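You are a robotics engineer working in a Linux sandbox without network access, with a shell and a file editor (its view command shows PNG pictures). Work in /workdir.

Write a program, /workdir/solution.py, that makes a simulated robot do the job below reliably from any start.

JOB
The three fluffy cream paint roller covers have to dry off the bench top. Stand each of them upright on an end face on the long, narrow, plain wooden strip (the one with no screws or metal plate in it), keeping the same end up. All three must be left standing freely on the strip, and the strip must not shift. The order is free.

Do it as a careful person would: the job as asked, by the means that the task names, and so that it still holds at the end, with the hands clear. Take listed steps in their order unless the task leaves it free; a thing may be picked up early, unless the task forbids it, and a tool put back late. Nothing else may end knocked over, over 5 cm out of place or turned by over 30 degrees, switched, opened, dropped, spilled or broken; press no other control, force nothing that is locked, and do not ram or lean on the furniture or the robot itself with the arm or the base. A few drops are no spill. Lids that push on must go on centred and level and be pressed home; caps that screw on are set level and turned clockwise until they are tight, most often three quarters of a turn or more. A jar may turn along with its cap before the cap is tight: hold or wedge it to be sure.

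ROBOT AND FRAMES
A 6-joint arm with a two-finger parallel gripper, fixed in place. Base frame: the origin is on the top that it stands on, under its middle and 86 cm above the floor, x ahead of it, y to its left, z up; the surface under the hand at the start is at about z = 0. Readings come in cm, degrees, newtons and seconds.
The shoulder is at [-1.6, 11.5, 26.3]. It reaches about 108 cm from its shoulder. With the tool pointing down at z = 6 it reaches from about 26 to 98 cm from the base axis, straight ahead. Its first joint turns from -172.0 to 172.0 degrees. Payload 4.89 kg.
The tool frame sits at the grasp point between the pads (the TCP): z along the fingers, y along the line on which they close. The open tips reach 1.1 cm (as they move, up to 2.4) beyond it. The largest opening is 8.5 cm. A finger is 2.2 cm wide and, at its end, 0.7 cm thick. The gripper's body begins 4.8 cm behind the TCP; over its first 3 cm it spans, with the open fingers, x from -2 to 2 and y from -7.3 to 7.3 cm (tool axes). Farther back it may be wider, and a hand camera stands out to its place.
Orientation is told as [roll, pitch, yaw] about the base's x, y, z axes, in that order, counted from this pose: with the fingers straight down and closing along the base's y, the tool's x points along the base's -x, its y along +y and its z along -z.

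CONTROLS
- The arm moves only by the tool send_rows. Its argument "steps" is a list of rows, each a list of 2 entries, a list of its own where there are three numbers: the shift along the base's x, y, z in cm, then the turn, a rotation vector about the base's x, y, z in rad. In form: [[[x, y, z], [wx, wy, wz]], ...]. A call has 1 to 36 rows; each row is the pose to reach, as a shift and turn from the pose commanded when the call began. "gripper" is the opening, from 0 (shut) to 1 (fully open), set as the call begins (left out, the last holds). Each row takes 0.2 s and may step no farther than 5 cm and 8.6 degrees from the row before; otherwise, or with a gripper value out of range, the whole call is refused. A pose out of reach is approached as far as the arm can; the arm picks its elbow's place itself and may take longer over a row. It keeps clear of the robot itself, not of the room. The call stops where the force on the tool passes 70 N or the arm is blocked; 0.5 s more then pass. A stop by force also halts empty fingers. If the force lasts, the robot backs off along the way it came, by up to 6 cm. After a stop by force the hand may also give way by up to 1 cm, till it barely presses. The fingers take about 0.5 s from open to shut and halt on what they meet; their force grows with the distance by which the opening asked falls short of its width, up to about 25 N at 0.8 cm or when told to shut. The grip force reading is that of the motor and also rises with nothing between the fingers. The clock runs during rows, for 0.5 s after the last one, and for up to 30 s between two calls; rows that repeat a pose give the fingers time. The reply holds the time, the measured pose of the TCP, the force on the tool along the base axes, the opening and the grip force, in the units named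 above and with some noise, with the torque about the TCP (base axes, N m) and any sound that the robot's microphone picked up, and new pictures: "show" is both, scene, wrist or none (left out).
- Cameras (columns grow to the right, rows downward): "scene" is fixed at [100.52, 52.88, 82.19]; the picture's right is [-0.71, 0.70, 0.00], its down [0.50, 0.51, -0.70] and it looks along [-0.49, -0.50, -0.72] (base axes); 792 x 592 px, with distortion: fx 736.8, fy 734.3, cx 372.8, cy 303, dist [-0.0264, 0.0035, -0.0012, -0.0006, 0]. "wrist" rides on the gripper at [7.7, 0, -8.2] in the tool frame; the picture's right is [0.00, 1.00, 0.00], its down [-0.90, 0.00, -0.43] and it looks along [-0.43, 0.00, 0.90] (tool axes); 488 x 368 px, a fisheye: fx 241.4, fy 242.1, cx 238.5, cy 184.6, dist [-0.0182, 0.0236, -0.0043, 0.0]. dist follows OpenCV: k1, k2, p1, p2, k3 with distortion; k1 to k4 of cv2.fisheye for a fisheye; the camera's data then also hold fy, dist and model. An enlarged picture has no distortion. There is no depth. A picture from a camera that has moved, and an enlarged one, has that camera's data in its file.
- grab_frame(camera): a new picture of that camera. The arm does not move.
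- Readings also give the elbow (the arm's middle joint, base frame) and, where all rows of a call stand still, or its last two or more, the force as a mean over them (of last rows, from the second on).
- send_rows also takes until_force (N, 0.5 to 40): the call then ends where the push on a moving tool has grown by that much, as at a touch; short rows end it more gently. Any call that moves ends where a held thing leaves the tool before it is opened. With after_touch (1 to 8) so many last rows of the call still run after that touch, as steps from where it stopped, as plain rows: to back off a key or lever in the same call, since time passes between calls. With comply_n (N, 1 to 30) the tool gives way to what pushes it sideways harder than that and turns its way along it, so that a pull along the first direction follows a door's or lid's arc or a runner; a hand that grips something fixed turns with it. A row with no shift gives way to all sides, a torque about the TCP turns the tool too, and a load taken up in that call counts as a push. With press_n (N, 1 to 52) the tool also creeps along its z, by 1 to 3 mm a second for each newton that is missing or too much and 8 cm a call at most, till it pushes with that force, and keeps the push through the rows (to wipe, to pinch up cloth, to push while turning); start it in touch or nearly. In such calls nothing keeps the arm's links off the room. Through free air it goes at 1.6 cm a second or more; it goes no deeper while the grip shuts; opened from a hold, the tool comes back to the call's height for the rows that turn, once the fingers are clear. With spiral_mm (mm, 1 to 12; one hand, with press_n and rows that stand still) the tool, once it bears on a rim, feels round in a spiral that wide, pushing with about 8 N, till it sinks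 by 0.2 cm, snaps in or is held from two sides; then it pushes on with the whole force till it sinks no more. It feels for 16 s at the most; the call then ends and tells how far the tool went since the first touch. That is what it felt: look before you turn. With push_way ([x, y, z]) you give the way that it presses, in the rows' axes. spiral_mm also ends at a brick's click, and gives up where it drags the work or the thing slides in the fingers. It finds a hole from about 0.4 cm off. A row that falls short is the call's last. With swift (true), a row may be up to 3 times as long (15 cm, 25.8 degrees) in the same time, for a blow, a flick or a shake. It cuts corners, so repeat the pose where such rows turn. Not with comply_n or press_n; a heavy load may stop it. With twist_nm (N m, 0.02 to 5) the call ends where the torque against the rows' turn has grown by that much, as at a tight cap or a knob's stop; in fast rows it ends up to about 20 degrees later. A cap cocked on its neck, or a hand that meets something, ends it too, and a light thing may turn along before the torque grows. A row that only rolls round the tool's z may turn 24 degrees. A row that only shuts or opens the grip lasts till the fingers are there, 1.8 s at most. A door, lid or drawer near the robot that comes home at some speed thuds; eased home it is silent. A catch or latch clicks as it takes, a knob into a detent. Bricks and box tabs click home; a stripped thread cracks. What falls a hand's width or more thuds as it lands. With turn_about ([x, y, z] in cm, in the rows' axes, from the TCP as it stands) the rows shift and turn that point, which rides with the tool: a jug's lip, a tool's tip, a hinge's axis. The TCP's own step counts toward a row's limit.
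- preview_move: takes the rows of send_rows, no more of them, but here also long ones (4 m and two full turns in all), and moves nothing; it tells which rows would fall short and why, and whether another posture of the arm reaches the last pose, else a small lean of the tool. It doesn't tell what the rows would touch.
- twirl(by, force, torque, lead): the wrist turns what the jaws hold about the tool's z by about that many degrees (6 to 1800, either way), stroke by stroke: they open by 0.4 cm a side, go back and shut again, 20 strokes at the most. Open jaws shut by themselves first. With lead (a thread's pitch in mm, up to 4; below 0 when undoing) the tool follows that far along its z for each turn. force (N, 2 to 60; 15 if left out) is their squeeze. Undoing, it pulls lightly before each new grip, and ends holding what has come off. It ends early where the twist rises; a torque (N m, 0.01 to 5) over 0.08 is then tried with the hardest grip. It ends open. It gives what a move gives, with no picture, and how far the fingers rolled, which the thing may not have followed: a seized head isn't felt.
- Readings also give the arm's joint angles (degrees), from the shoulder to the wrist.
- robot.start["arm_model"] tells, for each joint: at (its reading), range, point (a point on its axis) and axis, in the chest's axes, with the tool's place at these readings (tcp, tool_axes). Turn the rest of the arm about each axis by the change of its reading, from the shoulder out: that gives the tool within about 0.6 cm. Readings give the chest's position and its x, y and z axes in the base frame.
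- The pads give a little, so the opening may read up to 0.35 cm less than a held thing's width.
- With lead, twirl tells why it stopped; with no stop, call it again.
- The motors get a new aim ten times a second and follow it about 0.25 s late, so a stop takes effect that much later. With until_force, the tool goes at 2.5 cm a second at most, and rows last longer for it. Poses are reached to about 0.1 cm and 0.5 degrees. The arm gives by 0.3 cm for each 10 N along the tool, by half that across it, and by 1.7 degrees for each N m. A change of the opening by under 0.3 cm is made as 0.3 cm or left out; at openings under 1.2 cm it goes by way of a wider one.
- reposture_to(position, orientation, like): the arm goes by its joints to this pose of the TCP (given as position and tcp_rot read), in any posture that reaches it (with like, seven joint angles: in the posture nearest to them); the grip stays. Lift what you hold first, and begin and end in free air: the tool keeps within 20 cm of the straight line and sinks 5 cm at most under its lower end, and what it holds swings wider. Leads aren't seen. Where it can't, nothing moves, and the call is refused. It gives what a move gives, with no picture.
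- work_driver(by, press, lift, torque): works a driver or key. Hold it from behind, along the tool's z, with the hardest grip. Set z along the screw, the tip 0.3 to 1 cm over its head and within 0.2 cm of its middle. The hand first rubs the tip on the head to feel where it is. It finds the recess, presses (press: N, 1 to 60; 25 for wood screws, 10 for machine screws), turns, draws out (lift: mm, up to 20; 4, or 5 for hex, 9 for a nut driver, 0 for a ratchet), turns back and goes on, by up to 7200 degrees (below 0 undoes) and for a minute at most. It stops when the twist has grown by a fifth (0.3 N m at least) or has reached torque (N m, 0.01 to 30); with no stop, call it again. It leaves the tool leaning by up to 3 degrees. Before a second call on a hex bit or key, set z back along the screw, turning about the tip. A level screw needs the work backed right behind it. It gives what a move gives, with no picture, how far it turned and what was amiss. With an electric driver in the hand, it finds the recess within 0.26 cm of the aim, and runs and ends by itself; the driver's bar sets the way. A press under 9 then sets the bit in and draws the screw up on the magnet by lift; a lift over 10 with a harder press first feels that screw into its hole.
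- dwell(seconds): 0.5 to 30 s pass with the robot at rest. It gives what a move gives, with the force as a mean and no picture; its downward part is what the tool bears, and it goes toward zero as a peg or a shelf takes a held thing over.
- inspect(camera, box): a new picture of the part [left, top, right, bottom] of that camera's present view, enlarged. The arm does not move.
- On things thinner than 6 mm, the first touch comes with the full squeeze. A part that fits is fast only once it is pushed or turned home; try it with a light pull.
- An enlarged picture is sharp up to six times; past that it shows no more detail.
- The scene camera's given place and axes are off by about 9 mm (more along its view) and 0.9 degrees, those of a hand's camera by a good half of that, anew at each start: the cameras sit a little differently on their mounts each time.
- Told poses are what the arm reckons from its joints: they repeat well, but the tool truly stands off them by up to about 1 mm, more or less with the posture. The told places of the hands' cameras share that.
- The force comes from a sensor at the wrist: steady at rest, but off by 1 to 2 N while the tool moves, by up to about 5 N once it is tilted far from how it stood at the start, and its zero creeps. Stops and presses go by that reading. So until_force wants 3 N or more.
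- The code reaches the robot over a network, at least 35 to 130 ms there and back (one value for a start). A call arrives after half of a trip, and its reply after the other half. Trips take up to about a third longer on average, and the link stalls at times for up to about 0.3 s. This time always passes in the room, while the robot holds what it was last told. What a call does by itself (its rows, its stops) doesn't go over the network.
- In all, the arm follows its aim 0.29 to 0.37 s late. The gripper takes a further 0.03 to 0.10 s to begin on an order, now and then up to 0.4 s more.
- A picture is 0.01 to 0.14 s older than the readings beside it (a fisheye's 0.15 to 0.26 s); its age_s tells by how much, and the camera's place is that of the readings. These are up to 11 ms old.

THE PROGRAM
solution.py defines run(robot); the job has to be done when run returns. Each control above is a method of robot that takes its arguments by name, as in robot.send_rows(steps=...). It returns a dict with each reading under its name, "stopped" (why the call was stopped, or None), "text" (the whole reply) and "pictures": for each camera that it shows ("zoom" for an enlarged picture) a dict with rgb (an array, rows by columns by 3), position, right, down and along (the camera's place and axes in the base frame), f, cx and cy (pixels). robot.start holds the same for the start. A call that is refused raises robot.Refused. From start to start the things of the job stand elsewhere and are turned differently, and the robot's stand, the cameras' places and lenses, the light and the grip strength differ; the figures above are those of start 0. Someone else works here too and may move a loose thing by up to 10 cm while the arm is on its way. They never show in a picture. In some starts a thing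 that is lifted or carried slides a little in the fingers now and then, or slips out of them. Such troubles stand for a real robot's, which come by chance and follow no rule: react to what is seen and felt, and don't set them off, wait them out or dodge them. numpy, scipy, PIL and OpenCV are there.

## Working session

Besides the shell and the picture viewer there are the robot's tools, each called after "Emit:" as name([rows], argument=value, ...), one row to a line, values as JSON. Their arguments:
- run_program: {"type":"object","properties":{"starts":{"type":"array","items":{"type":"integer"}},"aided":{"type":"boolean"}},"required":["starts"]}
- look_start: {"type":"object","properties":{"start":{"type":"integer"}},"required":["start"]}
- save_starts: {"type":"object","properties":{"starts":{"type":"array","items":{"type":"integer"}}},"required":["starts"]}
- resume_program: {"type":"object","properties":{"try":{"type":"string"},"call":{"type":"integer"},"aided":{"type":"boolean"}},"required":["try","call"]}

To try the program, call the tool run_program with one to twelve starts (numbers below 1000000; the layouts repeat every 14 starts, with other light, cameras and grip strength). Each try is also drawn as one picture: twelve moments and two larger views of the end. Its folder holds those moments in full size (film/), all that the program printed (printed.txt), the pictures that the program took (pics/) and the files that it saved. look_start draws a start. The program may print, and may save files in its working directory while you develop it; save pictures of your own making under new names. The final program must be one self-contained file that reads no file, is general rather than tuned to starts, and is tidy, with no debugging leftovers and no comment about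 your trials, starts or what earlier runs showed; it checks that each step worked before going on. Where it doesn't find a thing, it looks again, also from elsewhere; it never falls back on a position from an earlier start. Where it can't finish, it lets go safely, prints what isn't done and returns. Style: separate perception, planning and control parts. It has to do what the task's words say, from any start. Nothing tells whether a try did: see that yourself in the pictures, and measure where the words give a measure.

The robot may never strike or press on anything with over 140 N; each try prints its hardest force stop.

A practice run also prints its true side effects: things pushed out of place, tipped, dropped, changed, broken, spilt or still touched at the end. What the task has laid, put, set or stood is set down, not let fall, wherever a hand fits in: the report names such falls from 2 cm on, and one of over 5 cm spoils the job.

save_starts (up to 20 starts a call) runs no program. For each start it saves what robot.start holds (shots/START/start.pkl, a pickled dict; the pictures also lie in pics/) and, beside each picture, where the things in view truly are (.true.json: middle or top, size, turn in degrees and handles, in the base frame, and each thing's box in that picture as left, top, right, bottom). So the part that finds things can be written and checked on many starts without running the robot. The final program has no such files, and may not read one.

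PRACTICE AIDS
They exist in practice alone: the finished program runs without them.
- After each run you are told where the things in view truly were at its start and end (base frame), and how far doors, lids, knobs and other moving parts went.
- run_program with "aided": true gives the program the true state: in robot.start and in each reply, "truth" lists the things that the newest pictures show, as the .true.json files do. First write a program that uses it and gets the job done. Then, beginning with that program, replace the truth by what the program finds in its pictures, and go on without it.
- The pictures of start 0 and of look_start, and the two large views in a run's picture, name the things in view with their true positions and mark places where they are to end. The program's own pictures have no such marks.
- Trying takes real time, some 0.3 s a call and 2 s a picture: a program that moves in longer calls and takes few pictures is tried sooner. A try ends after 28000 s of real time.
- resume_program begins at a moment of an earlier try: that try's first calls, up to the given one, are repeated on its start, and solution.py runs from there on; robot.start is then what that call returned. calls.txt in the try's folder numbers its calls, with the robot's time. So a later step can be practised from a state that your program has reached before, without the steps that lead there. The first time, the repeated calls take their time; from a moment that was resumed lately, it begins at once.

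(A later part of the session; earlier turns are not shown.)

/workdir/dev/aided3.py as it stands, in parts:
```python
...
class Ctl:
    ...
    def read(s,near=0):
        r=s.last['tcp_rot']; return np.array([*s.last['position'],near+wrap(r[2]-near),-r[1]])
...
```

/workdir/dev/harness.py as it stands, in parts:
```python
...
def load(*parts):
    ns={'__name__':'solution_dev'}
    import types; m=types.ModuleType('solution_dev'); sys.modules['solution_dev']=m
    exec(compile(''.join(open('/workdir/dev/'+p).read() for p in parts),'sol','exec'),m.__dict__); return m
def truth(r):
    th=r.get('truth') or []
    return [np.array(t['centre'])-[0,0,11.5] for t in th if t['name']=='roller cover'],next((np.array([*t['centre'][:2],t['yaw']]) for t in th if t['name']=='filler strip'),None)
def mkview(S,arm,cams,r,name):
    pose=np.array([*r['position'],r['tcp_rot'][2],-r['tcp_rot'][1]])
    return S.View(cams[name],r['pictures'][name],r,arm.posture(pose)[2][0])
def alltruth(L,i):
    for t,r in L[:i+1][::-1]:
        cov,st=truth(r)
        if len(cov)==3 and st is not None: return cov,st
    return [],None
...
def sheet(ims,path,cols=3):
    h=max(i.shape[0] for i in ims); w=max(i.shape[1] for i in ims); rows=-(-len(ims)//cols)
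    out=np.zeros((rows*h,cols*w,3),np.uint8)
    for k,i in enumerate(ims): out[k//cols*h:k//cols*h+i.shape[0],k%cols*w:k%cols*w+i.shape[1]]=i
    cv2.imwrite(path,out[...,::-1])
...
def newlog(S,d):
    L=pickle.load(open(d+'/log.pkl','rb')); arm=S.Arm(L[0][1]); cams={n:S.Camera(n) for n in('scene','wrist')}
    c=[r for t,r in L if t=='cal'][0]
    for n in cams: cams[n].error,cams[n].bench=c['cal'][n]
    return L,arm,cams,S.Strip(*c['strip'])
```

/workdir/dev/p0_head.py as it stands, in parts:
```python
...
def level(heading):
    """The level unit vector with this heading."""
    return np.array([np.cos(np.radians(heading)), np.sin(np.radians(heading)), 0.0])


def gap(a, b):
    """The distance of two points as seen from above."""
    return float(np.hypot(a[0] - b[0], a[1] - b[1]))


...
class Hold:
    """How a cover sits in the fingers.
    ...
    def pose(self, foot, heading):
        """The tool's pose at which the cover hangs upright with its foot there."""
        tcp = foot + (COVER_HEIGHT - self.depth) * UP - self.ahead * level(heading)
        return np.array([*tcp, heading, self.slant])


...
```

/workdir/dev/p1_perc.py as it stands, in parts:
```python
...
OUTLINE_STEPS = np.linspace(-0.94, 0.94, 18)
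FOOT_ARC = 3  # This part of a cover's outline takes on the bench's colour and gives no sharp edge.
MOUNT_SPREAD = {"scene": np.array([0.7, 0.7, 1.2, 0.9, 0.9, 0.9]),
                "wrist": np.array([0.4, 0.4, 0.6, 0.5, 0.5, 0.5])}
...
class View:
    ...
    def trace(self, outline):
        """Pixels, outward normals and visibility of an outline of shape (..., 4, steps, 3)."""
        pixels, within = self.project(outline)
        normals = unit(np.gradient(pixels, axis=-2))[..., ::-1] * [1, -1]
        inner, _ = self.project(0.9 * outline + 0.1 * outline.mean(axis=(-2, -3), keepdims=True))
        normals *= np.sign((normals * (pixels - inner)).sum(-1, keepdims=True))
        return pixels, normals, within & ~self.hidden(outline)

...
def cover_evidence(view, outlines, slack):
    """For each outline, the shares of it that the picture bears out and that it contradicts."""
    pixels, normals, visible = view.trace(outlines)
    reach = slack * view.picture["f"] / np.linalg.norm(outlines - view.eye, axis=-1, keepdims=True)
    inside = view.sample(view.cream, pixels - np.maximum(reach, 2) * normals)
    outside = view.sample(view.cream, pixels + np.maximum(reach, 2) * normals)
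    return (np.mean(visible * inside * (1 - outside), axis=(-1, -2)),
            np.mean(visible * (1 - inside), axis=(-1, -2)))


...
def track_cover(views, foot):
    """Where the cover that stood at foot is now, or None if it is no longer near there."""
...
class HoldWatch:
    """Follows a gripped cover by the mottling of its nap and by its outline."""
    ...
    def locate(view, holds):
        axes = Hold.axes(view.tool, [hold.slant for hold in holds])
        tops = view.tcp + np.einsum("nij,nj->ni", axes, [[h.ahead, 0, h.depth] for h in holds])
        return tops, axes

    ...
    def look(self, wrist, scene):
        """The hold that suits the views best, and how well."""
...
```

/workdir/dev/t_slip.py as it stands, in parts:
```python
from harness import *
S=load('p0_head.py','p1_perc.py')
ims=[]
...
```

View /workdir/m_b.png

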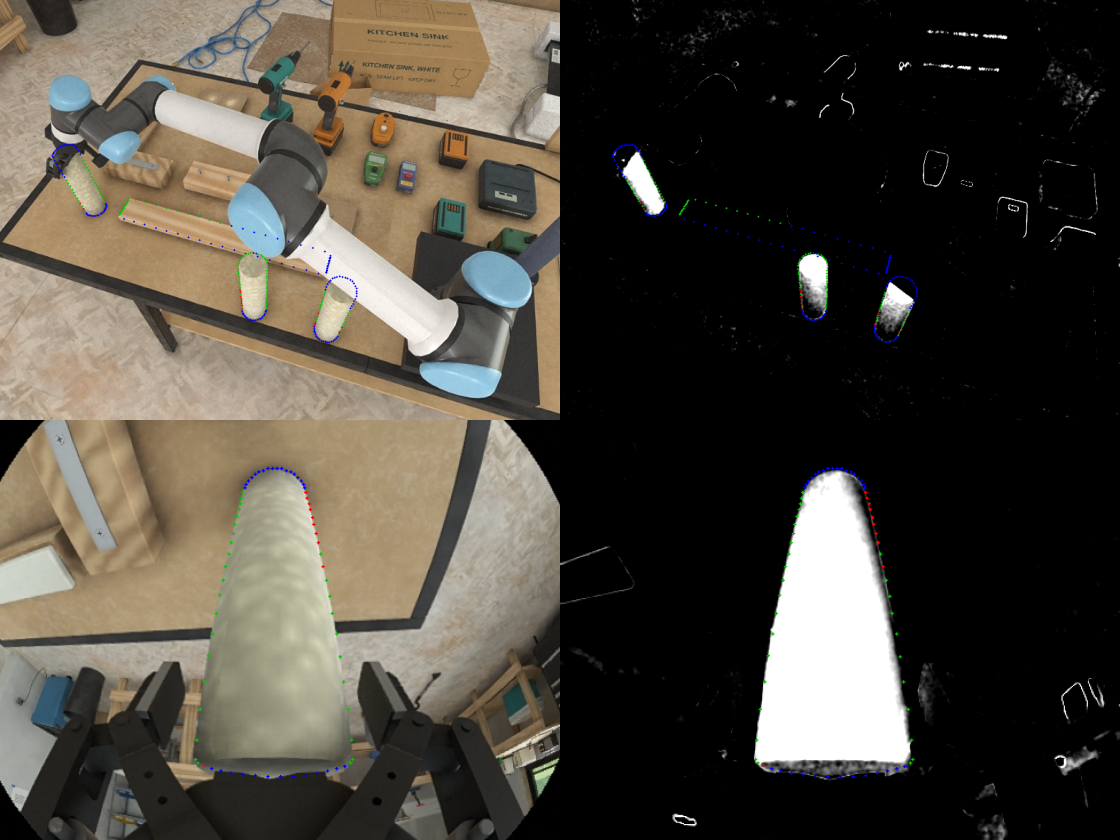

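View /workdir/m_a.png

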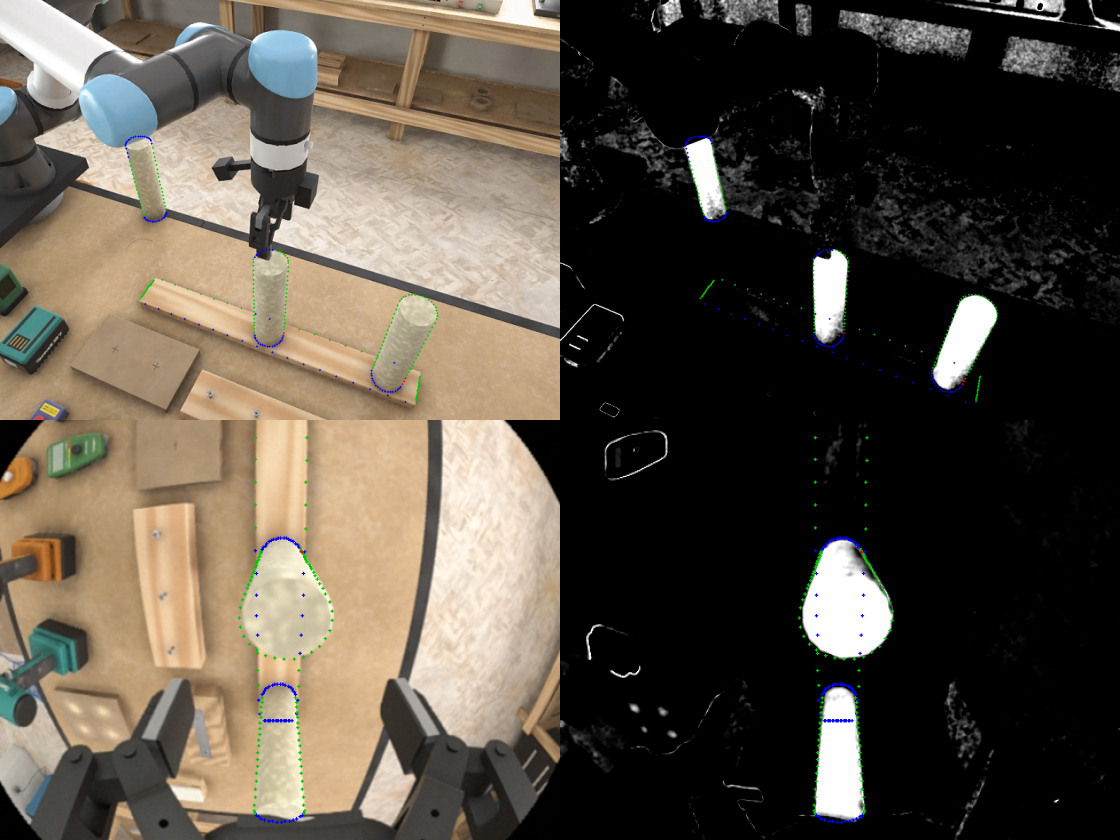

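```bash
cd /workdir/dev && python - <<'E'
import re
s=open('p1_perc.py').read()
s=s.replace('''    return (np.mean(visible * inside * (1 - outside), axis=(-1, -2)),
            np.mean(visible * (1 - inside), axis=(-1, -2)))
''','''    return (np.mean(visible * inside * (1 - outside), axis=(-1, -2)),
            np.mean(visible * TRUE_COLOUR * np.clip(1 - 2 * inside, 0, 1), axis=(-1, -2)))
''')
s=s.replace('''FOOT_ARC = 3  # This part of a cover's outline takes on the bench's colour and gives no sharp edge.
''','''# Toward its foot a cover takes on the bench's colour, so this part of its outline counts for less.
FOOT_ARC = 3
TRUE_COLOUR = np.clip(np.array([OUTLINE_STEPS] * 2 + [[1.0] * 18, [-1.0] * 18]) + 1.1, 0.2, 1)
''')
open('p1_perc.py','w').write(s)
E
cat > t_track.py <<'E'
from harness import *
from multiprocessing import Pool
def one(d):
    S=load('p0_head.py','p1_perc.py'); L,arm,cams,strip=newlog(S,d); rng=np.random.default_rng(0); out=[]
    for i,(t,r) in enumerate(L):
        if t not in('approach','withdraw','confirm') or len(r.get('pictures') or {})<2: continue
        cov,st=alltruth(L,i); V=[mkview(S,arm,cams,r,n) for n in('wrist','scene')]
        now=truth(r)[0]
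        for c in cov:
            if not any(S.gap(c,n)<.01 for n in now): continue
            c=c.copy(); c[2]=2. if c[2]>1 else 0.
            for kind,sh in(('same',0.2),('moved',rng.uniform(2,10))):
                f=c+sh*S.level(rng.uniform(0,360))
                if any(S.gap(f,o)<6 for o in cov if S.gap(o,c)>.1): continue
                res=S.track_cover(V,f)
                out.append((d[-11:],i,kind,sh,S.gap(V[0].eye,c),np.nan if res is None else S.gap(res,c)))
    return out
with Pool(2) as p: R=sum(p.map(one,sorted(glob.glob('../runs/00[78]_start*')+sum([glob.glob('../runs/%s_start*'%a) for a in sys.argv[1:]],[]))),[])
for near in(1,0):
    a=[r for r in R if r[2]=='same' and (r[4]<25)==near]; e=np.array([r[5] for r in a])
    print('same near',near,len(a),'lost',np.isnan(e).sum(),'max',np.nanmax(e),[ (r[0],r[1],round(r[5],1)) for r in a if not r[5]<0.8])
    a=[r for r in R if r[2]=='moved' and (r[4]<25)==near]; e=np.array([r[5] for r in a])
    print('moved',len(a),'lost',np.isnan(e).sum(),'good',(e<1).sum(),'wrong',(e>=1).sum(),[(r[0],r[1],round(r[3],1),round(r[5],1)) for r in a if r[5]>=1][:14])
E
time python t_track.py
```

```text
same near 1 327 lost 0 max 1.2039157664860407 [('007_start14', 51, 0.9), ('007_start17', 51, 1.2)]
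moved 323 lost 159 good 95 wrong 69 [('007_start14', 73, 6.0, 1.5), ('007_start14', 73, 5.3, 2.6), ('007_start17', 28, 4.9, 4.9), ('007_start17', 28, 6.8, 4.2), ('007_start17', 51, 2.8, 1.1), ('007_start17', 75, 6.3, 6.3), ('/008_start1', 26, 3.4, 3.4), ('/008_start1', 27, 6.9, 6.9), ('/008_start1', 28, 9.8, 3.8), ('/008_start1', 28, 7.5, 7.5), ('/008_start1', 45, 6.6, 6.6), ('/008_start1', 60, 5.5, 5.5), ('008_start11', 8, 6.9, 6.9), ('008_start11', 32, 3.9, 3.9)]
same near 0 191 lost 0 max 2.624641228209363 [('007_start17', 7, 1.5), ('007_start17', 27, 2.1), ('/008_start9', 60, 2.6)]
moved 189 lost 77 good 75 wrong 37 [('007_start17', 8, 3.0, 3.0), ('007_start17', 8, 6.9, 6.9), ('007_start17', 27, 7.8, 7.8), ('007_start17', 53, 6.0, 1.0), ('/008_start1', 25, 7.1, 7.1), ('008_start11', 69, 8.9, 8.9), ('008_start12', 8, 6.9, 6.9), ('008_start12', 24, 7.8, 7.8), ('008_start12', 25, 6.8, 3.1), ('008_start15', 61, 9.6, 3.0), ('008_start19', 48, 5.3, 5.3), ('008_start19', 54, 8.6, 8.6), ('008_start19', 57, 9.1, 9.1), ('008_start19', 73, 6.8, 2.5)]
real	0m28.973s
user	0m43.382s
sys	0m4.340s
```

```bash
cd /workdir/dev && cat > t_slip2.py <<'E'
from harness import *
import re,itertools
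S=load('p0_head.py','p1_perc.py')
def first_holds(d):
    T=open(d+'/trace.txt').read().split('\n'); out={}
    for a,b in zip(T,T[1:]):
        m=re.match(r'\s+hold (\S+) (\S+) (\S+) score (\S+)',b)
        if m: out[int(a.split()[0])]=[float(x) for x in m.groups()]
    return out
for d in sys.argv[1:]:
    d='../runs/'+d; L,arm,cams,strip=newlog(S,d); H=first_holds(d)
    for i,(t,r) in enumerate(L):
        if t=='grip' and r.get('pictures') and i+1 in H:
            w0=mkview(S,arm,cams,r,'wrist'); c=min(truth(r)[0] or [np.zeros(3)],key=lambda c:S.gap(c,w0.tcp))
            h0=S.Hold(23-r['position'][2],H[i+1][1],-r['tcp_rot'][1]); W=S.HoldWatch(w0,h0)
            print('grip',i,h0,'true ahead',(c-w0.tcp)@S.level(r['tcp_rot'][2]))
        if i in H and H[i][3]<0.9:
            w,sc=(mkview(S,arm,cams,r,n) for n in('wrist','scene')); pose=np.array([*r['position'],r['tcp_rot'][2],-r['tcp_rot'][1]])
            tr=[t for t in r['truth'] if t['name']=='roller cover']; tr=min(tr,key=lambda t:S.gap(t['centre'],w.tcp)) if tr else None
            print(i,t,'true',tr and (tr['centre'],tr['tilt']),'was',H[i]); best=[]
            for da in np.arange(-1.5,1.6,.3):
                W.holds=[S.Hold(h0.depth-s,h0.ahead+da,h0.slant+p) for s in W.SLIDES for p in range(-10,11,1)]
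                h,s=W.look(w,sc); best.append((s,h))
            s,h=max(best,key=lambda b:b[0]); tp,ax=W.locate(w,[h])
            print('     ',np.array([b[0] for b in best]),'d %.2f a %.2f tilt %.1f'%(h.depth,h.ahead,h.slant-pose[4]),'centre',tp[0]-11.5*ax[0,:,2])
E
python t_slip2.py 008_start5 008_start9 008_start8
```

```text
grip 10 Hold(depth=2.879999999999999, ahead=-0.51, slant=35.1) true ahead -0.22003457148824013
13 carry true ([102.3, -2.8, 11.7], 4) was [-0.72, -0.51, 33.0, 0.54]
      [0.81 0.94 0.99 0.91 0.85 0.83 0.83 0.75 0.72 0.68 0.54] d 0.18 a -1.41 tilt -5.1 centre [102.37  -2.68  11.78]
15 carry/set_down true ([102.5, -2.8, 11.7], 4) was [0.78, -0.51, 31.0, 0.53]
      [0.76 0.88 0.92 0.83 0.8  0.74 0.74 0.71 0.68 0.63 0.5 ] d 0.18 a -1.41 tilt -5.1 centre [102.5   -2.72  11.78]
17 carry/set_down true ([102.0, -2.7, 11.6], 1) was [0.78, -0.51, 32.0, 0.49]
      [0.71 0.81 0.86 0.8  0.74 0.73 0.73 0.72 0.69 0.63 0.54] d 0.18 a -1.41 tilt -2.7 centre [102.    -2.66  11.67]
19 carry/set_down true ([102.0, -2.7, 11.6], 2) was [-0.72, -0.51, 33.0, 0.54]
      [0.81 0.94 0.98 0.91 0.85 0.83 0.79 0.73 0.69 0.64 0.53] d 0.18 a -1.41 tilt -2.7 centre [101.93  -2.67  11.73]
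21 carry/set_down true ([102.3, -2.8, 11.6], 3) was [0.78, -0.51, 32.0, 0.53]
      [0.68 0.78 0.84 0.82 0.78 0.73 0.74 0.71 0.67 0.65 0.54] d 0.03 a -1.41 tilt -4.9 centre [102.46  -2.69  11.59]
grip 29 Hold(depth=3.0100000000000016, ahead=-0.42, slant=25.2) true ahead -0.5274624568893379
grip 49 Hold(depth=3.1000000000000014, ahead=-0.0, slant=0.2) true ahead -0.06106336462326522
grip 68 Hold(depth=3.16, ahead=0.04, slant=0.6) true ahead -0.12685807057609688
grip 10 Hold(depth=2.8999999999999986, ahead=-0.24, slant=45.1) true ahead 0.04568049530947733
12 carry true ([108.6, -2.5, 11.6], 2) was [-1.0, -0.24, 46.0, 0.63]
      [0.87 1.01 0.99 0.94 0.86 0.79 0.72 0.68 0.63 0.59 0.54] d -0.10 a -1.44 tilt -3.8 centre [108.46  -2.53  11.66]
14 carry/set_down true ([108.3, -2.6, 11.6], 3) was [-1.0, -0.24, 46.0, 0.64]
      [0.88 0.99 1.   0.96 0.87 0.79 0.74 0.69 0.65 0.6  0.55] d -0.40 a -1.14 tilt -3.8 centre [108.35  -2.58  11.43]
16 carry/set_down true ([108.3, -2.6, 11.6], 3) was [-1.0, -0.24, 46.0, 0.62]
      [0.87 0.99 1.   0.93 0.83 0.78 0.72 0.68 0.63 0.59 0.53] d -0.40 a -1.14 tilt -3.9 centre [108.32  -2.62  11.45]
18 carry/set_down true ([108.3, -2.6, 11.6], 3) was [-1.0, -0.24, 46.0, 0.59]
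      [0.82 0.95 0.95 0.92 0.82 0.75 0.7  0.67 0.61 0.56 0.51] d -0.40 a -1.14 tilt -3.9 centre [108.32  -2.62  11.43]
20 carry/set_down true ([108.3, -2.6, 11.6], 3) was [-1.0, -0.24, 46.0, 0.63]
      [0.84 0.98 0.98 0.94 0.85 0.78 0.73 0.67 0.62 0.57 0.52] d -0.25 a -1.14 tilt -2.9 centre [108.11  -2.66  11.57]
grip 28 Hold(depth=2.8299999999999983, ahead=-0.56, slant=39.9) true ahead -0.2907144542112564
grip 45 Hold(depth=3.039999999999999, ahead=0.01, slant=0.3) true ahead 0.028380148138498682
grip 67 Hold(depth=3.120000000000001, ahead=0.11, slant=0.2) true ahead 0.027811529493745223
80 carry true None was [1.77, 0.11, -1.0, 0.83]
      [0.6  0.59 0.86 0.83 0.93 1.   0.99 0.88 0.84 0.79 0.73] d 1.77 a 0.11 tilt 0.4 centre [ 55.9  -13.2   13.94]
grip 10 Hold(depth=2.8900000000000006, ahead=-0.25, slant=45.3) true ahead 0.11702841220745297
25 carry/set_down true None was [2.44, -0.25, 45.0, 0.58]
      [0.76 0.97 0.87 0.89 0.8  0.7  0.62 0.52 0.49 0.44 0.4 ] d 3.34 a -1.45 tilt -6.0 centre [83.6   6.66 13.94]
grip 33 Hold(depth=3.280000000000001, ahead=0.08, slant=-0.1) true ahead 0.015467559974493965
grip 51 Hold(depth=3.1900000000000013, ahead=0.04, slant=0.4) true ahead -0.050184550183264655
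```

```bash
cd /workdir && sed -n 8,50p runs/008_start8/trace.txt | cut -c1-190; sed -n 108,141p runs/008_start9/trace.txt | cut -c1-190
```

```text
7 approach  30.30 [104.63, -7.6, 26.04] [0.3, -44.9, -4.8] 8.52   [(53.4,-4.0,11.5,0),(69.8,-5.1,11.5,0),(110.6,-8.1,11.5,0)]
    observe True True [53.41 -3.96  0.  ] [69.81 -5.04  0.  ] [110.81  -8.07   0.  ]
8 approach  33.70 [110.77, -8.09, 19.71] [0.0, -45.4, -4.1] 8.52   [(53.4,-4.0,11.5,0),(69.8,-5.1,11.5,0),(110.6,-8.1,11.5,0)]
    observe True True [53.41 -3.96  0.  ] [69.81 -5.04  0.  ] [110.52  -8.04   0.  ]
9 grip  35.90 [110.71, -8.1, 20.1] [0.1, -45.2, -4.2] 3.04   [(53.4,-4.0,11.5,0),(69.8,-5.1,11.5,0),(110.8,-8.2,11.6,1)]
10 grip  37.70 [110.69, -8.1, 20.11] [0.1, -45.3, -4.2] 2.96   [(53.4,-4.0,11.5,0),(69.8,-5.1,11.5,0),(110.8,-8.2,11.6,1)]
11 carry  40.00 [110.9, -8.1, 22.97] [0.1, -45.2, -4.2] 2.96   [(53.4,-4.0,11.5,0),(69.8,-5.1,11.5,0),(111.0,-8.2,14.4,1)]
    hold 3.04 -0.25 43 score 1.34 foot [111.42  -8.14   3.02] stays True
12 carry  42.40 [108.97, -6.74, 23.21] [-0.2, -42.9, -3.9] 2.96   [(53.4,-4.0,11.5,0),(69.8,-5.1,11.5,0),(108.7,-6.8,14.6,3)]
    hold 2.89 -0.25 44 score 1.33 foot [108.34  -6.7    3.11] stays True
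13 carry  45.00 [105.97, -5.23, 23.31] [-0.4, -43.5, -2.8] 2.96   
    hold 2.89 -0.25 44 score 1.34 foot [105.55  -5.21   3.2 ] stays True
14 carry  47.60 [103.18, -3.86, 23.28] [0.0, -44.2, -3.1] 2.96   
    hold 2.89 -0.25 44 score 1.35 foot [103.    -3.85   3.17] stays True
15 carry  50.30 [100.6, -2.37, 23.3] [0.3, -43.9, -2.3] 2.96   
    hold 2.89 -0.25 44 score 1.33 foot [100.32  -2.36   3.19] stays True
16 carry  52.90 [97.91, -0.94, 23.34] [0.1, -44.3, -2.1] 2.96   
    hold 2.89 -0.25 44 score 1.34 foot [97.77 -0.93  3.23] stays True
17 carry  55.50 [95.4, 0.47, 23.31] [0.3, -44.0, -1.8] 2.96   
    hold 2.89 -0.25 44 score 1.33 foot [95.15  0.48  3.2 ] stays True
18 carry  58.20 [93.13, 1.75, 23.24] [-0.4, -43.8, -0.8] 2.96   
    hold 2.89 -0.25 44 score 1.19 foot [92.81  1.75  3.13] stays True
19 carry  60.70 [92.08, 2.3, 23.33] [0.3, -44.1, -1.3] 2.96   
    hold 2.89 -0.25 44 score 1.29 foot [91.87  2.3   3.22] stays True
20 carry  62.90 [91.0, 2.85, 23.36] [-0.2, -43.9, -0.4] 2.96   
    hold 2.89 -0.25 44 score 1.28 foot [90.72  2.85  3.25] stays True
21 carry  65.50 [88.33, 4.29, 23.26] [-0.2, -43.9, -0.4] 2.96   
    hold 2.89 -0.25 44 score 1.23 foot [88.05  4.29  3.15] stays True
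22 carry  68.10 [85.69, 5.81, 23.31] [0.4, -44.1, -0.4] 2.96   
    hold 2.89 -0.25 45 score 1.24 foot [85.13  5.81  3.21] stays True
23 carry  70.50 [84.18, 6.54, 23.27] [-0.4, -45.1, 1.1] 2.96   
    hold 2.89 -0.25 45 score 1.26 foot [83.97  6.54  3.16] stays True
24 carry/set_down  72.30 [84.15, 6.65, 23.32] [0.0, -45.2, 0.3] 2.96   
25 carry/set_down  74.50 [84.19, 6.66, 22.21] [0.0, -45.3, 0.2] 2.96 stopped in row 8: the force on the tool changed by as much a  
    hold 2.44 -0.25 45 score 0.58 foot [84.05  6.66  1.65] stays True
26 withdraw/grip  76.30 [84.19, 6.66, 22.19] [0.2, -44.9, 0.1] 8.52   
27 withdraw/grip  78.10 [84.19, 6.66, 22.19] [0.2, -44.9, 0.1] 8.52   
28 withdraw  82.30 [73.42, 6.62, 33.02] [-0.4, -44.7, 0.6] 8.52   [(53.4,-4.0,11.5,0),(69.8,-5.1,11.5,0),(84.2,6.6,13.5,1)]
    observe True True [53.41 -3.96  0.  ] [69.81 -5.04  0.  ] [84.22  6.49  2.  ]
29 approach  86.00 [69.76, -5.02, 30.0] [-0.2, -0.2, -4.6] 8.52   [(53.4,-4.0,11.5,0),(69.8,-5.1,11.5,0),(84.2,6.6,13.5,1)]
    observe True True [53.41 -3.96  0.  ] [69.7  -5.08  0.  ] [84.22  6.49  2.  ]
30 approach  88.50 [69.74, -5.13, 25.96] [-0.1, -0.2, -4.6] 8.52   [(53.4,-4.0,11.5,0),(69.8,-5.1,11.5,0),(84.2,6.6,13.5,1)]
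    observe True True [53.41 -3.96  0.  ] [69.74 -5.09  0.  ] [84.22  6.49  2.  ]
66 grip  167.90 [36.99, 10.02, 19.78] [0.1, -0.2, 17.9] 3.93   [(104.1,-13.1,13.5,0),(79.5,-13.0,13.5,0),(37.0,10.1,11.5,0)]
67 grip  169.50 [37.0, 10.01, 19.88] [0.2, -0.2, 18.0] 3.15   [(104.1,-13.1,13.5,0),(79.5,-13.0,13.5,0),(37.0,10.1,11.5,0)]
68 carry  172.30 [37.03, 10.08, 22.51] [-0.2, 0.2, 17.9] 3.13   [(104.1,-13.1,13.5,0),(79.5,-13.0,13.5,0),(37.0,10.1,14.1,0)]
    hold 3.12 0.11 0 score 1.36 foot [37.07 10.09  2.63] stays True
69 carry  174.80 [38.83, 7.67, 23.04] [-0.1, 0.2, 16.4] 3.09   [(104.1,-13.1,13.5,0),(79.5,-13.0,13.5,0),(38.8,7.7,14.2,0)]
    hold 2.52 0.11 -1 score 1.01 foot [39.21  7.78  2.56] stays True
70 carry  177.30 [40.99, 5.52, 23.72] [-0.1, 0.8, 14.4] 3.09   
    hold 2.52 0.11 -1 score 1.05 foot [41.17  5.57  3.24] stays True
71 carry  179.80 [42.92, 3.1, 23.66] [0.1, 0.8, 12.6] 3.09   
    hold 2.52 0.11 0 score 0.92 foot [42.75  3.06  3.18] stays True
72 carry  182.40 [44.58, 0.75, 23.66] [-0.1, 0.1, 10.5] 3.09   
    hold 2.67 0.11 0 score 0.92 foot [44.66  0.76  3.33] stays True
73 carry  184.90 [46.44, -1.61, 23.54] [-0.1, 0.1, 8.9] 3.09   
    hold 2.52 0.11 0 score 0.94 foot [46.52 -1.6   3.06] stays True
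74 carry  187.50 [48.26, -3.89, 23.71] [0.0, 0.2, 7.4] 3.09   
    hold 2.52 0.11 -1 score 0.90 foot [48.66 -3.84  3.23] stays True
75 carry  190.10 [50.42, -6.19, 23.68] [0.2, 0.7, 5.3] 3.09   
    hold 2.52 0.11 0 score 1.02 foot [50.28 -6.2   3.2 ] stays True
76 carry  192.20 [51.12, -7.41, 23.7] [-0.2, 0.1, 4.4] 3.09   
    hold 2.52 0.11 -1 score 0.94 foot [51.55 -7.38  3.22] stays True
77 carry  194.60 [52.34, -8.54, 23.67] [0.2, 0.8, 3.5] 3.09   
    hold 2.52 0.11 -1 score 0.99 foot [52.52 -8.53  3.19] stays True
78 carry  196.90 [53.37, -9.75, 23.64] [0.1, 1.3, 2.6] 3.09   
    hold 2.52 0.11 -1 score 1.00 foot [53.38 -9.75  3.16] stays True
79 carry  199.40 [55.08, -12.08, 23.7] [-0.2, 0.6, 0.8] 3.09   
    hold 2.52 0.11 -1 score 0.91 foot [ 55.34 -12.08   3.22] stays True
80 carry  201.70 [55.86, -13.22, 23.67] [0.1, 1.2, -0.3] 3.09   
    hold 1.77 0.11 -1 score 0.83 foot [ 55.9  -13.22   2.44] stays True
81 carry/set_down  203.50 [55.97, -13.17, 23.66] [0.1, 1.2, 0.2] 3.09   
82 carry/set_down  205.20 [55.93, -13.1, 23.05] [0.1, 1.2, 0.2] 3.09 stopped in row 6: the force on the tool changed by as much a  
    hold 1.77 0.11 -1 score 0.90 foot [ 55.97 -13.1    1.82] stays True
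83 withdraw/grip  207.10 [55.93, -13.11, 23.05] [-0.2, 1.0, -0.2] 8.53   
84 withdraw/grip  208.80 [55.93, -13.11, 23.05] [-0.2, 1.0, -0.2] 8.53   
85 withdraw  212.10 [56.09, -13.11, 32.98] [0.2, 1.2, -0.2] 8.53   
```

```bash
cd /workdir/dev && python - <<'E'
from harness import *
L=pickle.load(open('../runs/008_start8/log.pkl','rb'))
ims=[]
for i in (10,23,25,27):
    r=L[i][1]
    if r.get('pictures'): ims+=[r['pictures']['wrist']['rgb']]
for i in (10,23,25,27):
    r=L[i][1]
    if r.get('pictures'): ims+=[cv2.resize(r['pictures']['scene']['rgb'],(488,368))]
    print(i,L[i][0],r['wrist_force'],r['ft_torque'],r['gripper_force'])
sheet(ims,'../m_a.png',4)
E
```

```text
10 grip [-0.3, 3.0, 2.6] [-0.32, -0.05, -0.21] 26.2
23 carry [0.9, 2.6, -2.2] [-0.28, -0.08, -0.19] 26.4
25 carry/set_down [0.6, 2.7, -1.2] [-0.31, -0.11, -0.18] 24.9
27 withdraw/grip [0.9, 2.7, -1.5] [-0.29, -0.04, -0.18] 0.1
```

View /workdir/m_a.png

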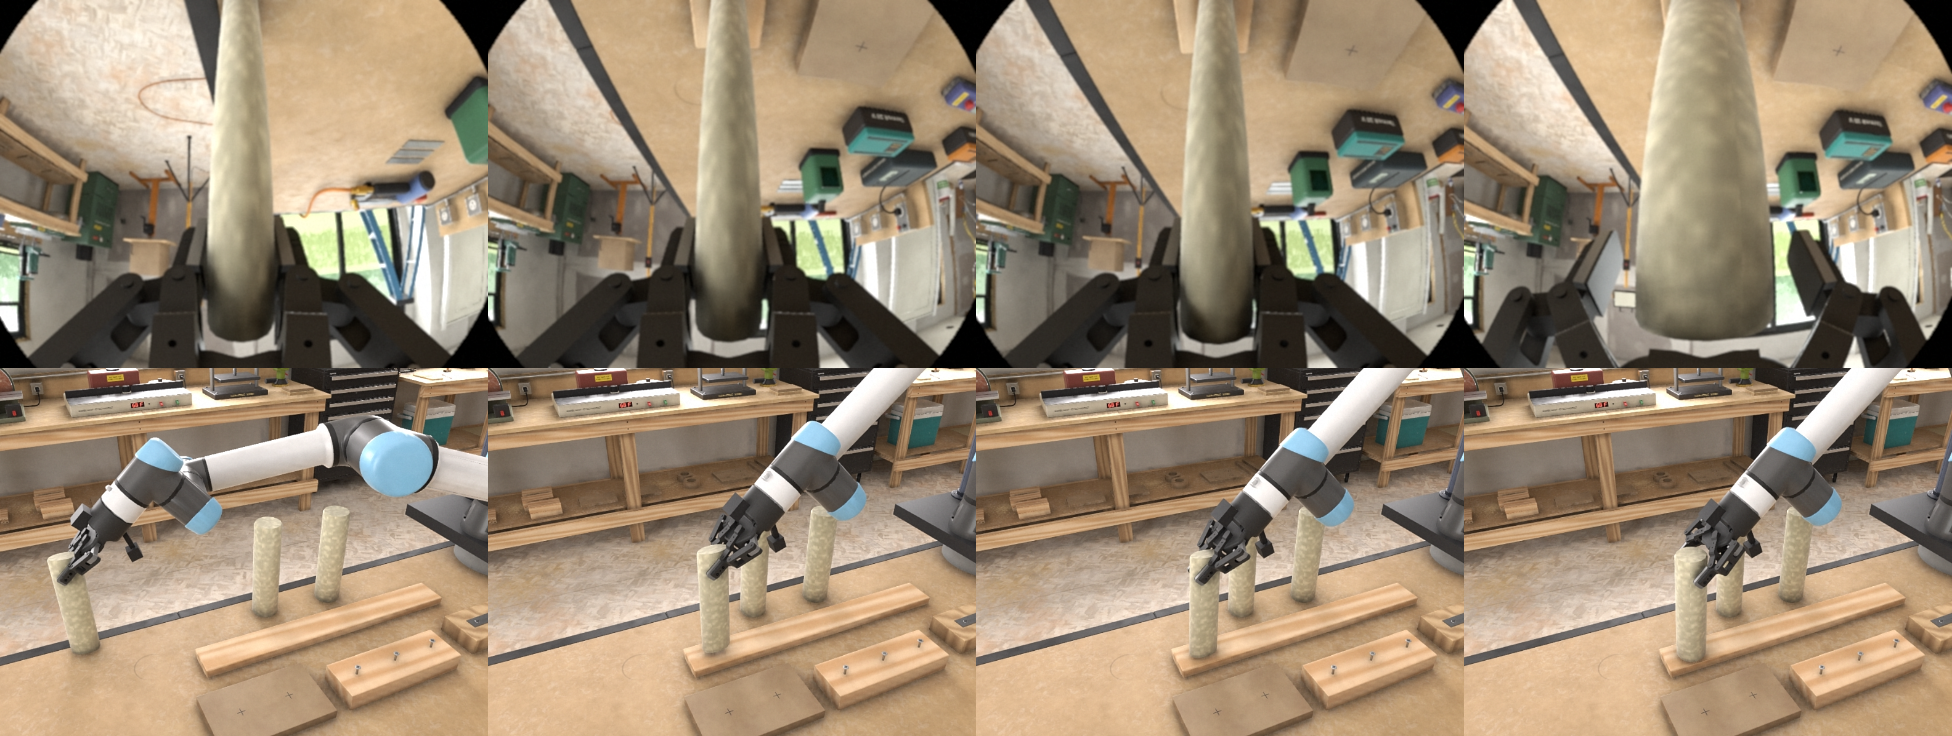

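```bash
cd /workdir/dev && python - <<'E'
from harness import *
S=load('p0_head.py','p1_perc.py')
L,arm,cams,strip=newlog(S,'../runs/008_start8')
ims=[]
for i in (10,23,25):
    r=L[i][1]; w=mkview(S,arm,cams,r,'wrist'); l=np.log(cv2.GaussianBlur(w.light,(0,0),1)); f=l-cv2.GaussianBlur(l,(0,0),5)
    ims+=[cv2.resize(r['pictures']['wrist']['rgb'][:,180:300],None,fx=2.2,fy=2.2),cv2.resize(np.dstack([np.clip(128+f*2500,0,255).astype(np.uint8)]*3)[:,180:300],None,fx=2.2,fy=2.2)]
    print(r['pictures']['wrist']['age_s'],r['text'][:300])
sheet(ims,'../m_a.png',6)
ims=[]
for i in (23,25,27):
    r=L[i][1]; ims+=[cv2.resize(r['pictures']['scene']['rgb'][270:500,300:440],None,fx=3,fy=3)]
sheet(ims,'../m_b.png',6)
E
```

```text
0.21 t: 37.7
position: [110.69, -8.1, 20.11]
tcp_rot: [0.1, -45.3, -4.2]
wrist_force: [-0.3, 3.0, 2.6]
mean force: [-0.53, 3.2, 2.51]
ft_torque: [-0.32, -0.05, -0.21]
opening: 2.96
gripper_force: 26.2
joint angles: [-13.3, 75.4, 0.0, 24.8, 145.1, 83.4, -6.5]
elbow: [46.18, -8.81, 36.99]
joints allow a tu
0.226 t: 70.5
position: [84.18, 6.54, 23.27]
tcp_rot: [-0.4, -45.1, 1.1]
wrist_force: [0.9, 2.6, -2.2]
mean force: [0.37, 2.74, -2.21]
ft_torque: [-0.28, -0.08, -0.19]
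opening: 2.96
gripper_force: 26.4
joint angles: [-6.6, 35.8, 0.0, 98.7, 179.3, 85.0, -5.5]
elbow: [30.82, -2.21, 60.82]
joints allow a tur
0.209 t: 74.5
position: [84.19, 6.66, 22.21]
tcp_rot: [0.0, -45.3, 0.2]
wrist_force: [0.6, 2.7, -1.2]
ft_torque: [-0.31, -0.11, -0.18]
opening: 2.96
gripper_force: 24.9
joint angles: [-6.5, 36.9, 0.0, 99.0, 181.0, 85.2, -4.8]
elbow: [31.4, -2.19, 60.3]
joints allow a turn about the tool's z of: [180.0, -1
```

View /workdir/m_a.png

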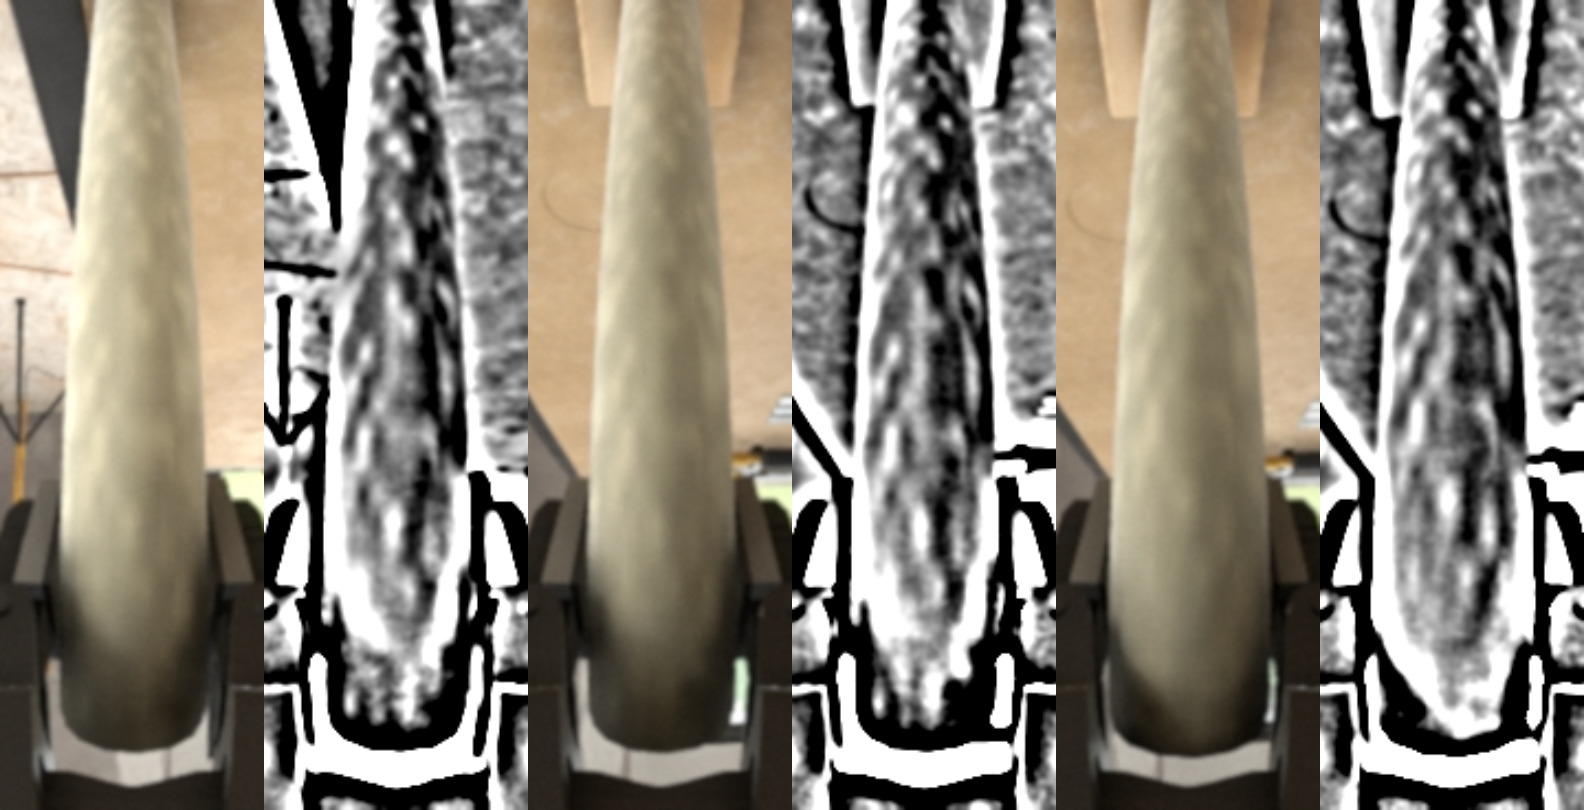

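View /workdir/m_b.png

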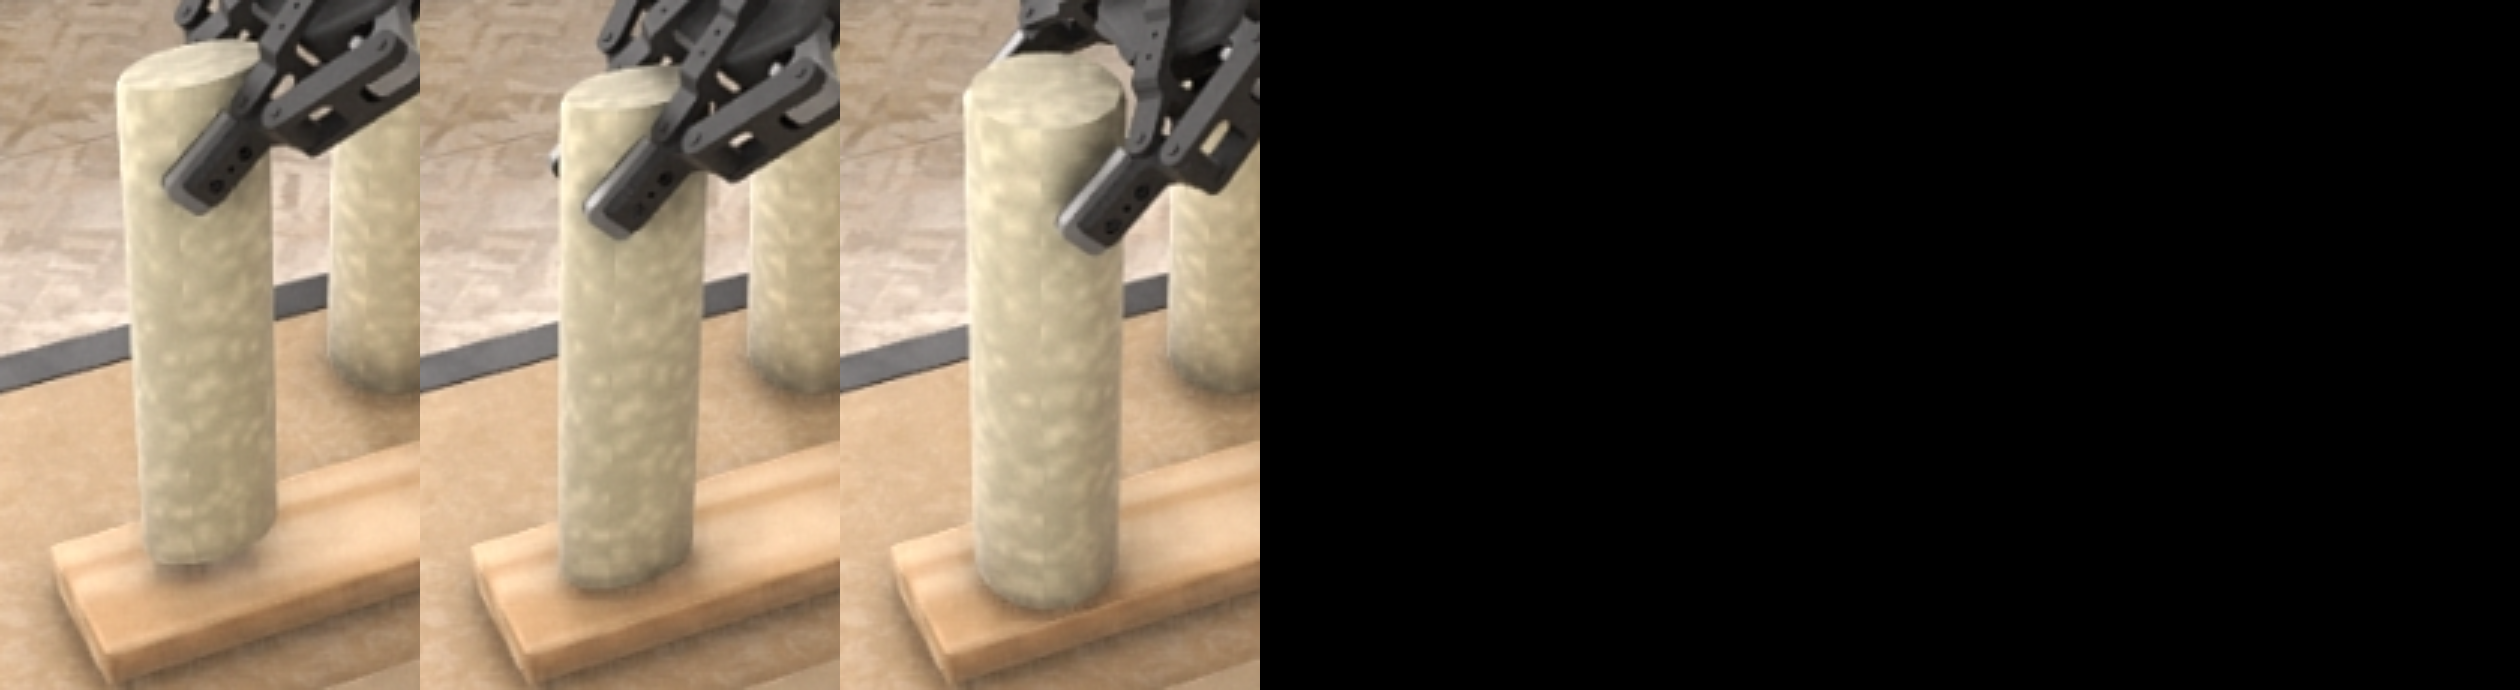

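```bash
cd /workdir/dev && python - <<'E'
import pickle,glob
L=pickle.load(open('../runs/008_start19/log.pkl','rb'))
print(L[49][1]['text'][:700]); print(L[50][1]['text'][:1200])
for d in sorted(glob.glob('../runs/008*')):
    L=pickle.load(open(d+'/log.pkl','rb'))
    print(d[-11:],[ (r['wrist_force'],r['opening']) for t,r in L if t=='grip' and r.get('pictures')])
E
```

```text
t: 132.2
position: [39.19, 3.87, 19.24]
tcp_rot: [-0.2, 0.0, 6.9]
wrist_force: [-0.5, 0.3, 0.5]
mean force: [-0.31, 0.31, 0.5]
ft_torque: [-0.05, -0.07, 0.0]
opening: 8.48
gripper_force: 0.1
joint angles: [-16.9, -14.1, 0.0, 142.0, 128.0, 90.2, -23.7]
elbow: [-3.7, 3.7, 67.49]
joints allow a turn about the tool's z of: [190.0, -150.0]
chest position: [0.0, -0.0, 26.29]
chest axes: [[1.0, 0.0, 0.0], [0.0, 1.0, 0.0], [0.0, 0.0, 1.0]]
t: 133.3
position: [39.31, 3.8, 19.35]
tcp_rot: [-0.2, -0.1, 6.9]
wrist_force: [0.1, 0.2, 0.1]
ft_torque: [-0.03, 0.0, -0.03]
opening: 6.17
gripper_force: 0.3
joint angles: [-16.9, -14.0, 0.0, 141.8, 128.0, 90.2, -23.8]
elbow: [-3.59, 3.69, 67.5]
joints allow a turn about the tool's z of: [190.0, -150.0]
chest position: [0.0, -0.0, 26.29]
chest axes: [[1.0, 0.0, 0.0], [0.0, 1.0, 0.0], [0.0, 0.0, 1.0]]
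stops so far: 1, the hardest at 70 N
stopped in row 1: the force on the tool passed its limit at 70 N (the readings are from after the stop); the commanded pose is now the measured one
/008_start1 [([0.4, -0.2, 8.8], 2.77), ([-0.1, 0.4, 9.1], 2.81), ([-2.2, 0.8, 12.6], 2.81)]
008_start11 [([-2.2, 1.3, 7.1], 3.0), ([-1.7, 1.5, 11.9], 3.04), ([-0.8, 2.3, 14.7], 3.04)]
008_start12 [([-3.1, -0.3, 5.0], 2.73), ([-1.7, 1.1, 11.4], 2.75), ([-2.3, -0.3, 13.2], 2.75)]
008_start15 [([-1.5, 0.9, 9.3], 2.81), ([-3.4, 0.0, 11.2], 2.81), ([-0.3, 0.3, 11.5], 2.81)]
008_start19 [([-1.2, 0.5, 7.0], 2.81), ([-0.9, 0.7, 8.6], 2.81), ([0.0, 0.6, 1.0], 6.17), ([-1.9, -0.3, 14.2], 2.87)]
/008_start2 [([-0.8, 0.8, 10.2], 2.81), ([-0.7, 0.4, 6.9], 2.85), ([0.0, 0.8, 11.1], 2.89)]
/008_start3 [([-1.3, 1.3, 6.1], 2.69)]
/008_start5 [([-0.4, 1.5, 6.5], 2.72), ([-1.1, 0.6, 8.5], 2.72), ([-0.7, -0.5, 11.7], 2.72), ([-2.1, -0.4, 14.2], 2.75)]
/008_start6 [([-0.5, 0.4, 7.7], 2.67), ([0.8, 0.5, 4.8], 2.67), ([-0.3, 1.9, 13.0], 2.72)]
/008_start7 [([-1.8, 1.8, 5.9], 3.12), ([-1.8, 0.0, 12.1], 3.28), ([-2.5, 0.5, 13.8], 3.23)]
/008_start8 [([-0.3, 3.0, 2.6], 2.96), ([-2.1, -0.1, 9.5], 3.04), ([-2.0, 0.5, 12.9], 3.0)]
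/008_start9 [([-1.3, 1.1, 5.4], 3.09), ([-1.1, 1.2, 6.3], 3.09), ([-1.1, 0.3, 12.6], 3.09), ([-2.1, -1.2, 16.8], 3.15)]
```

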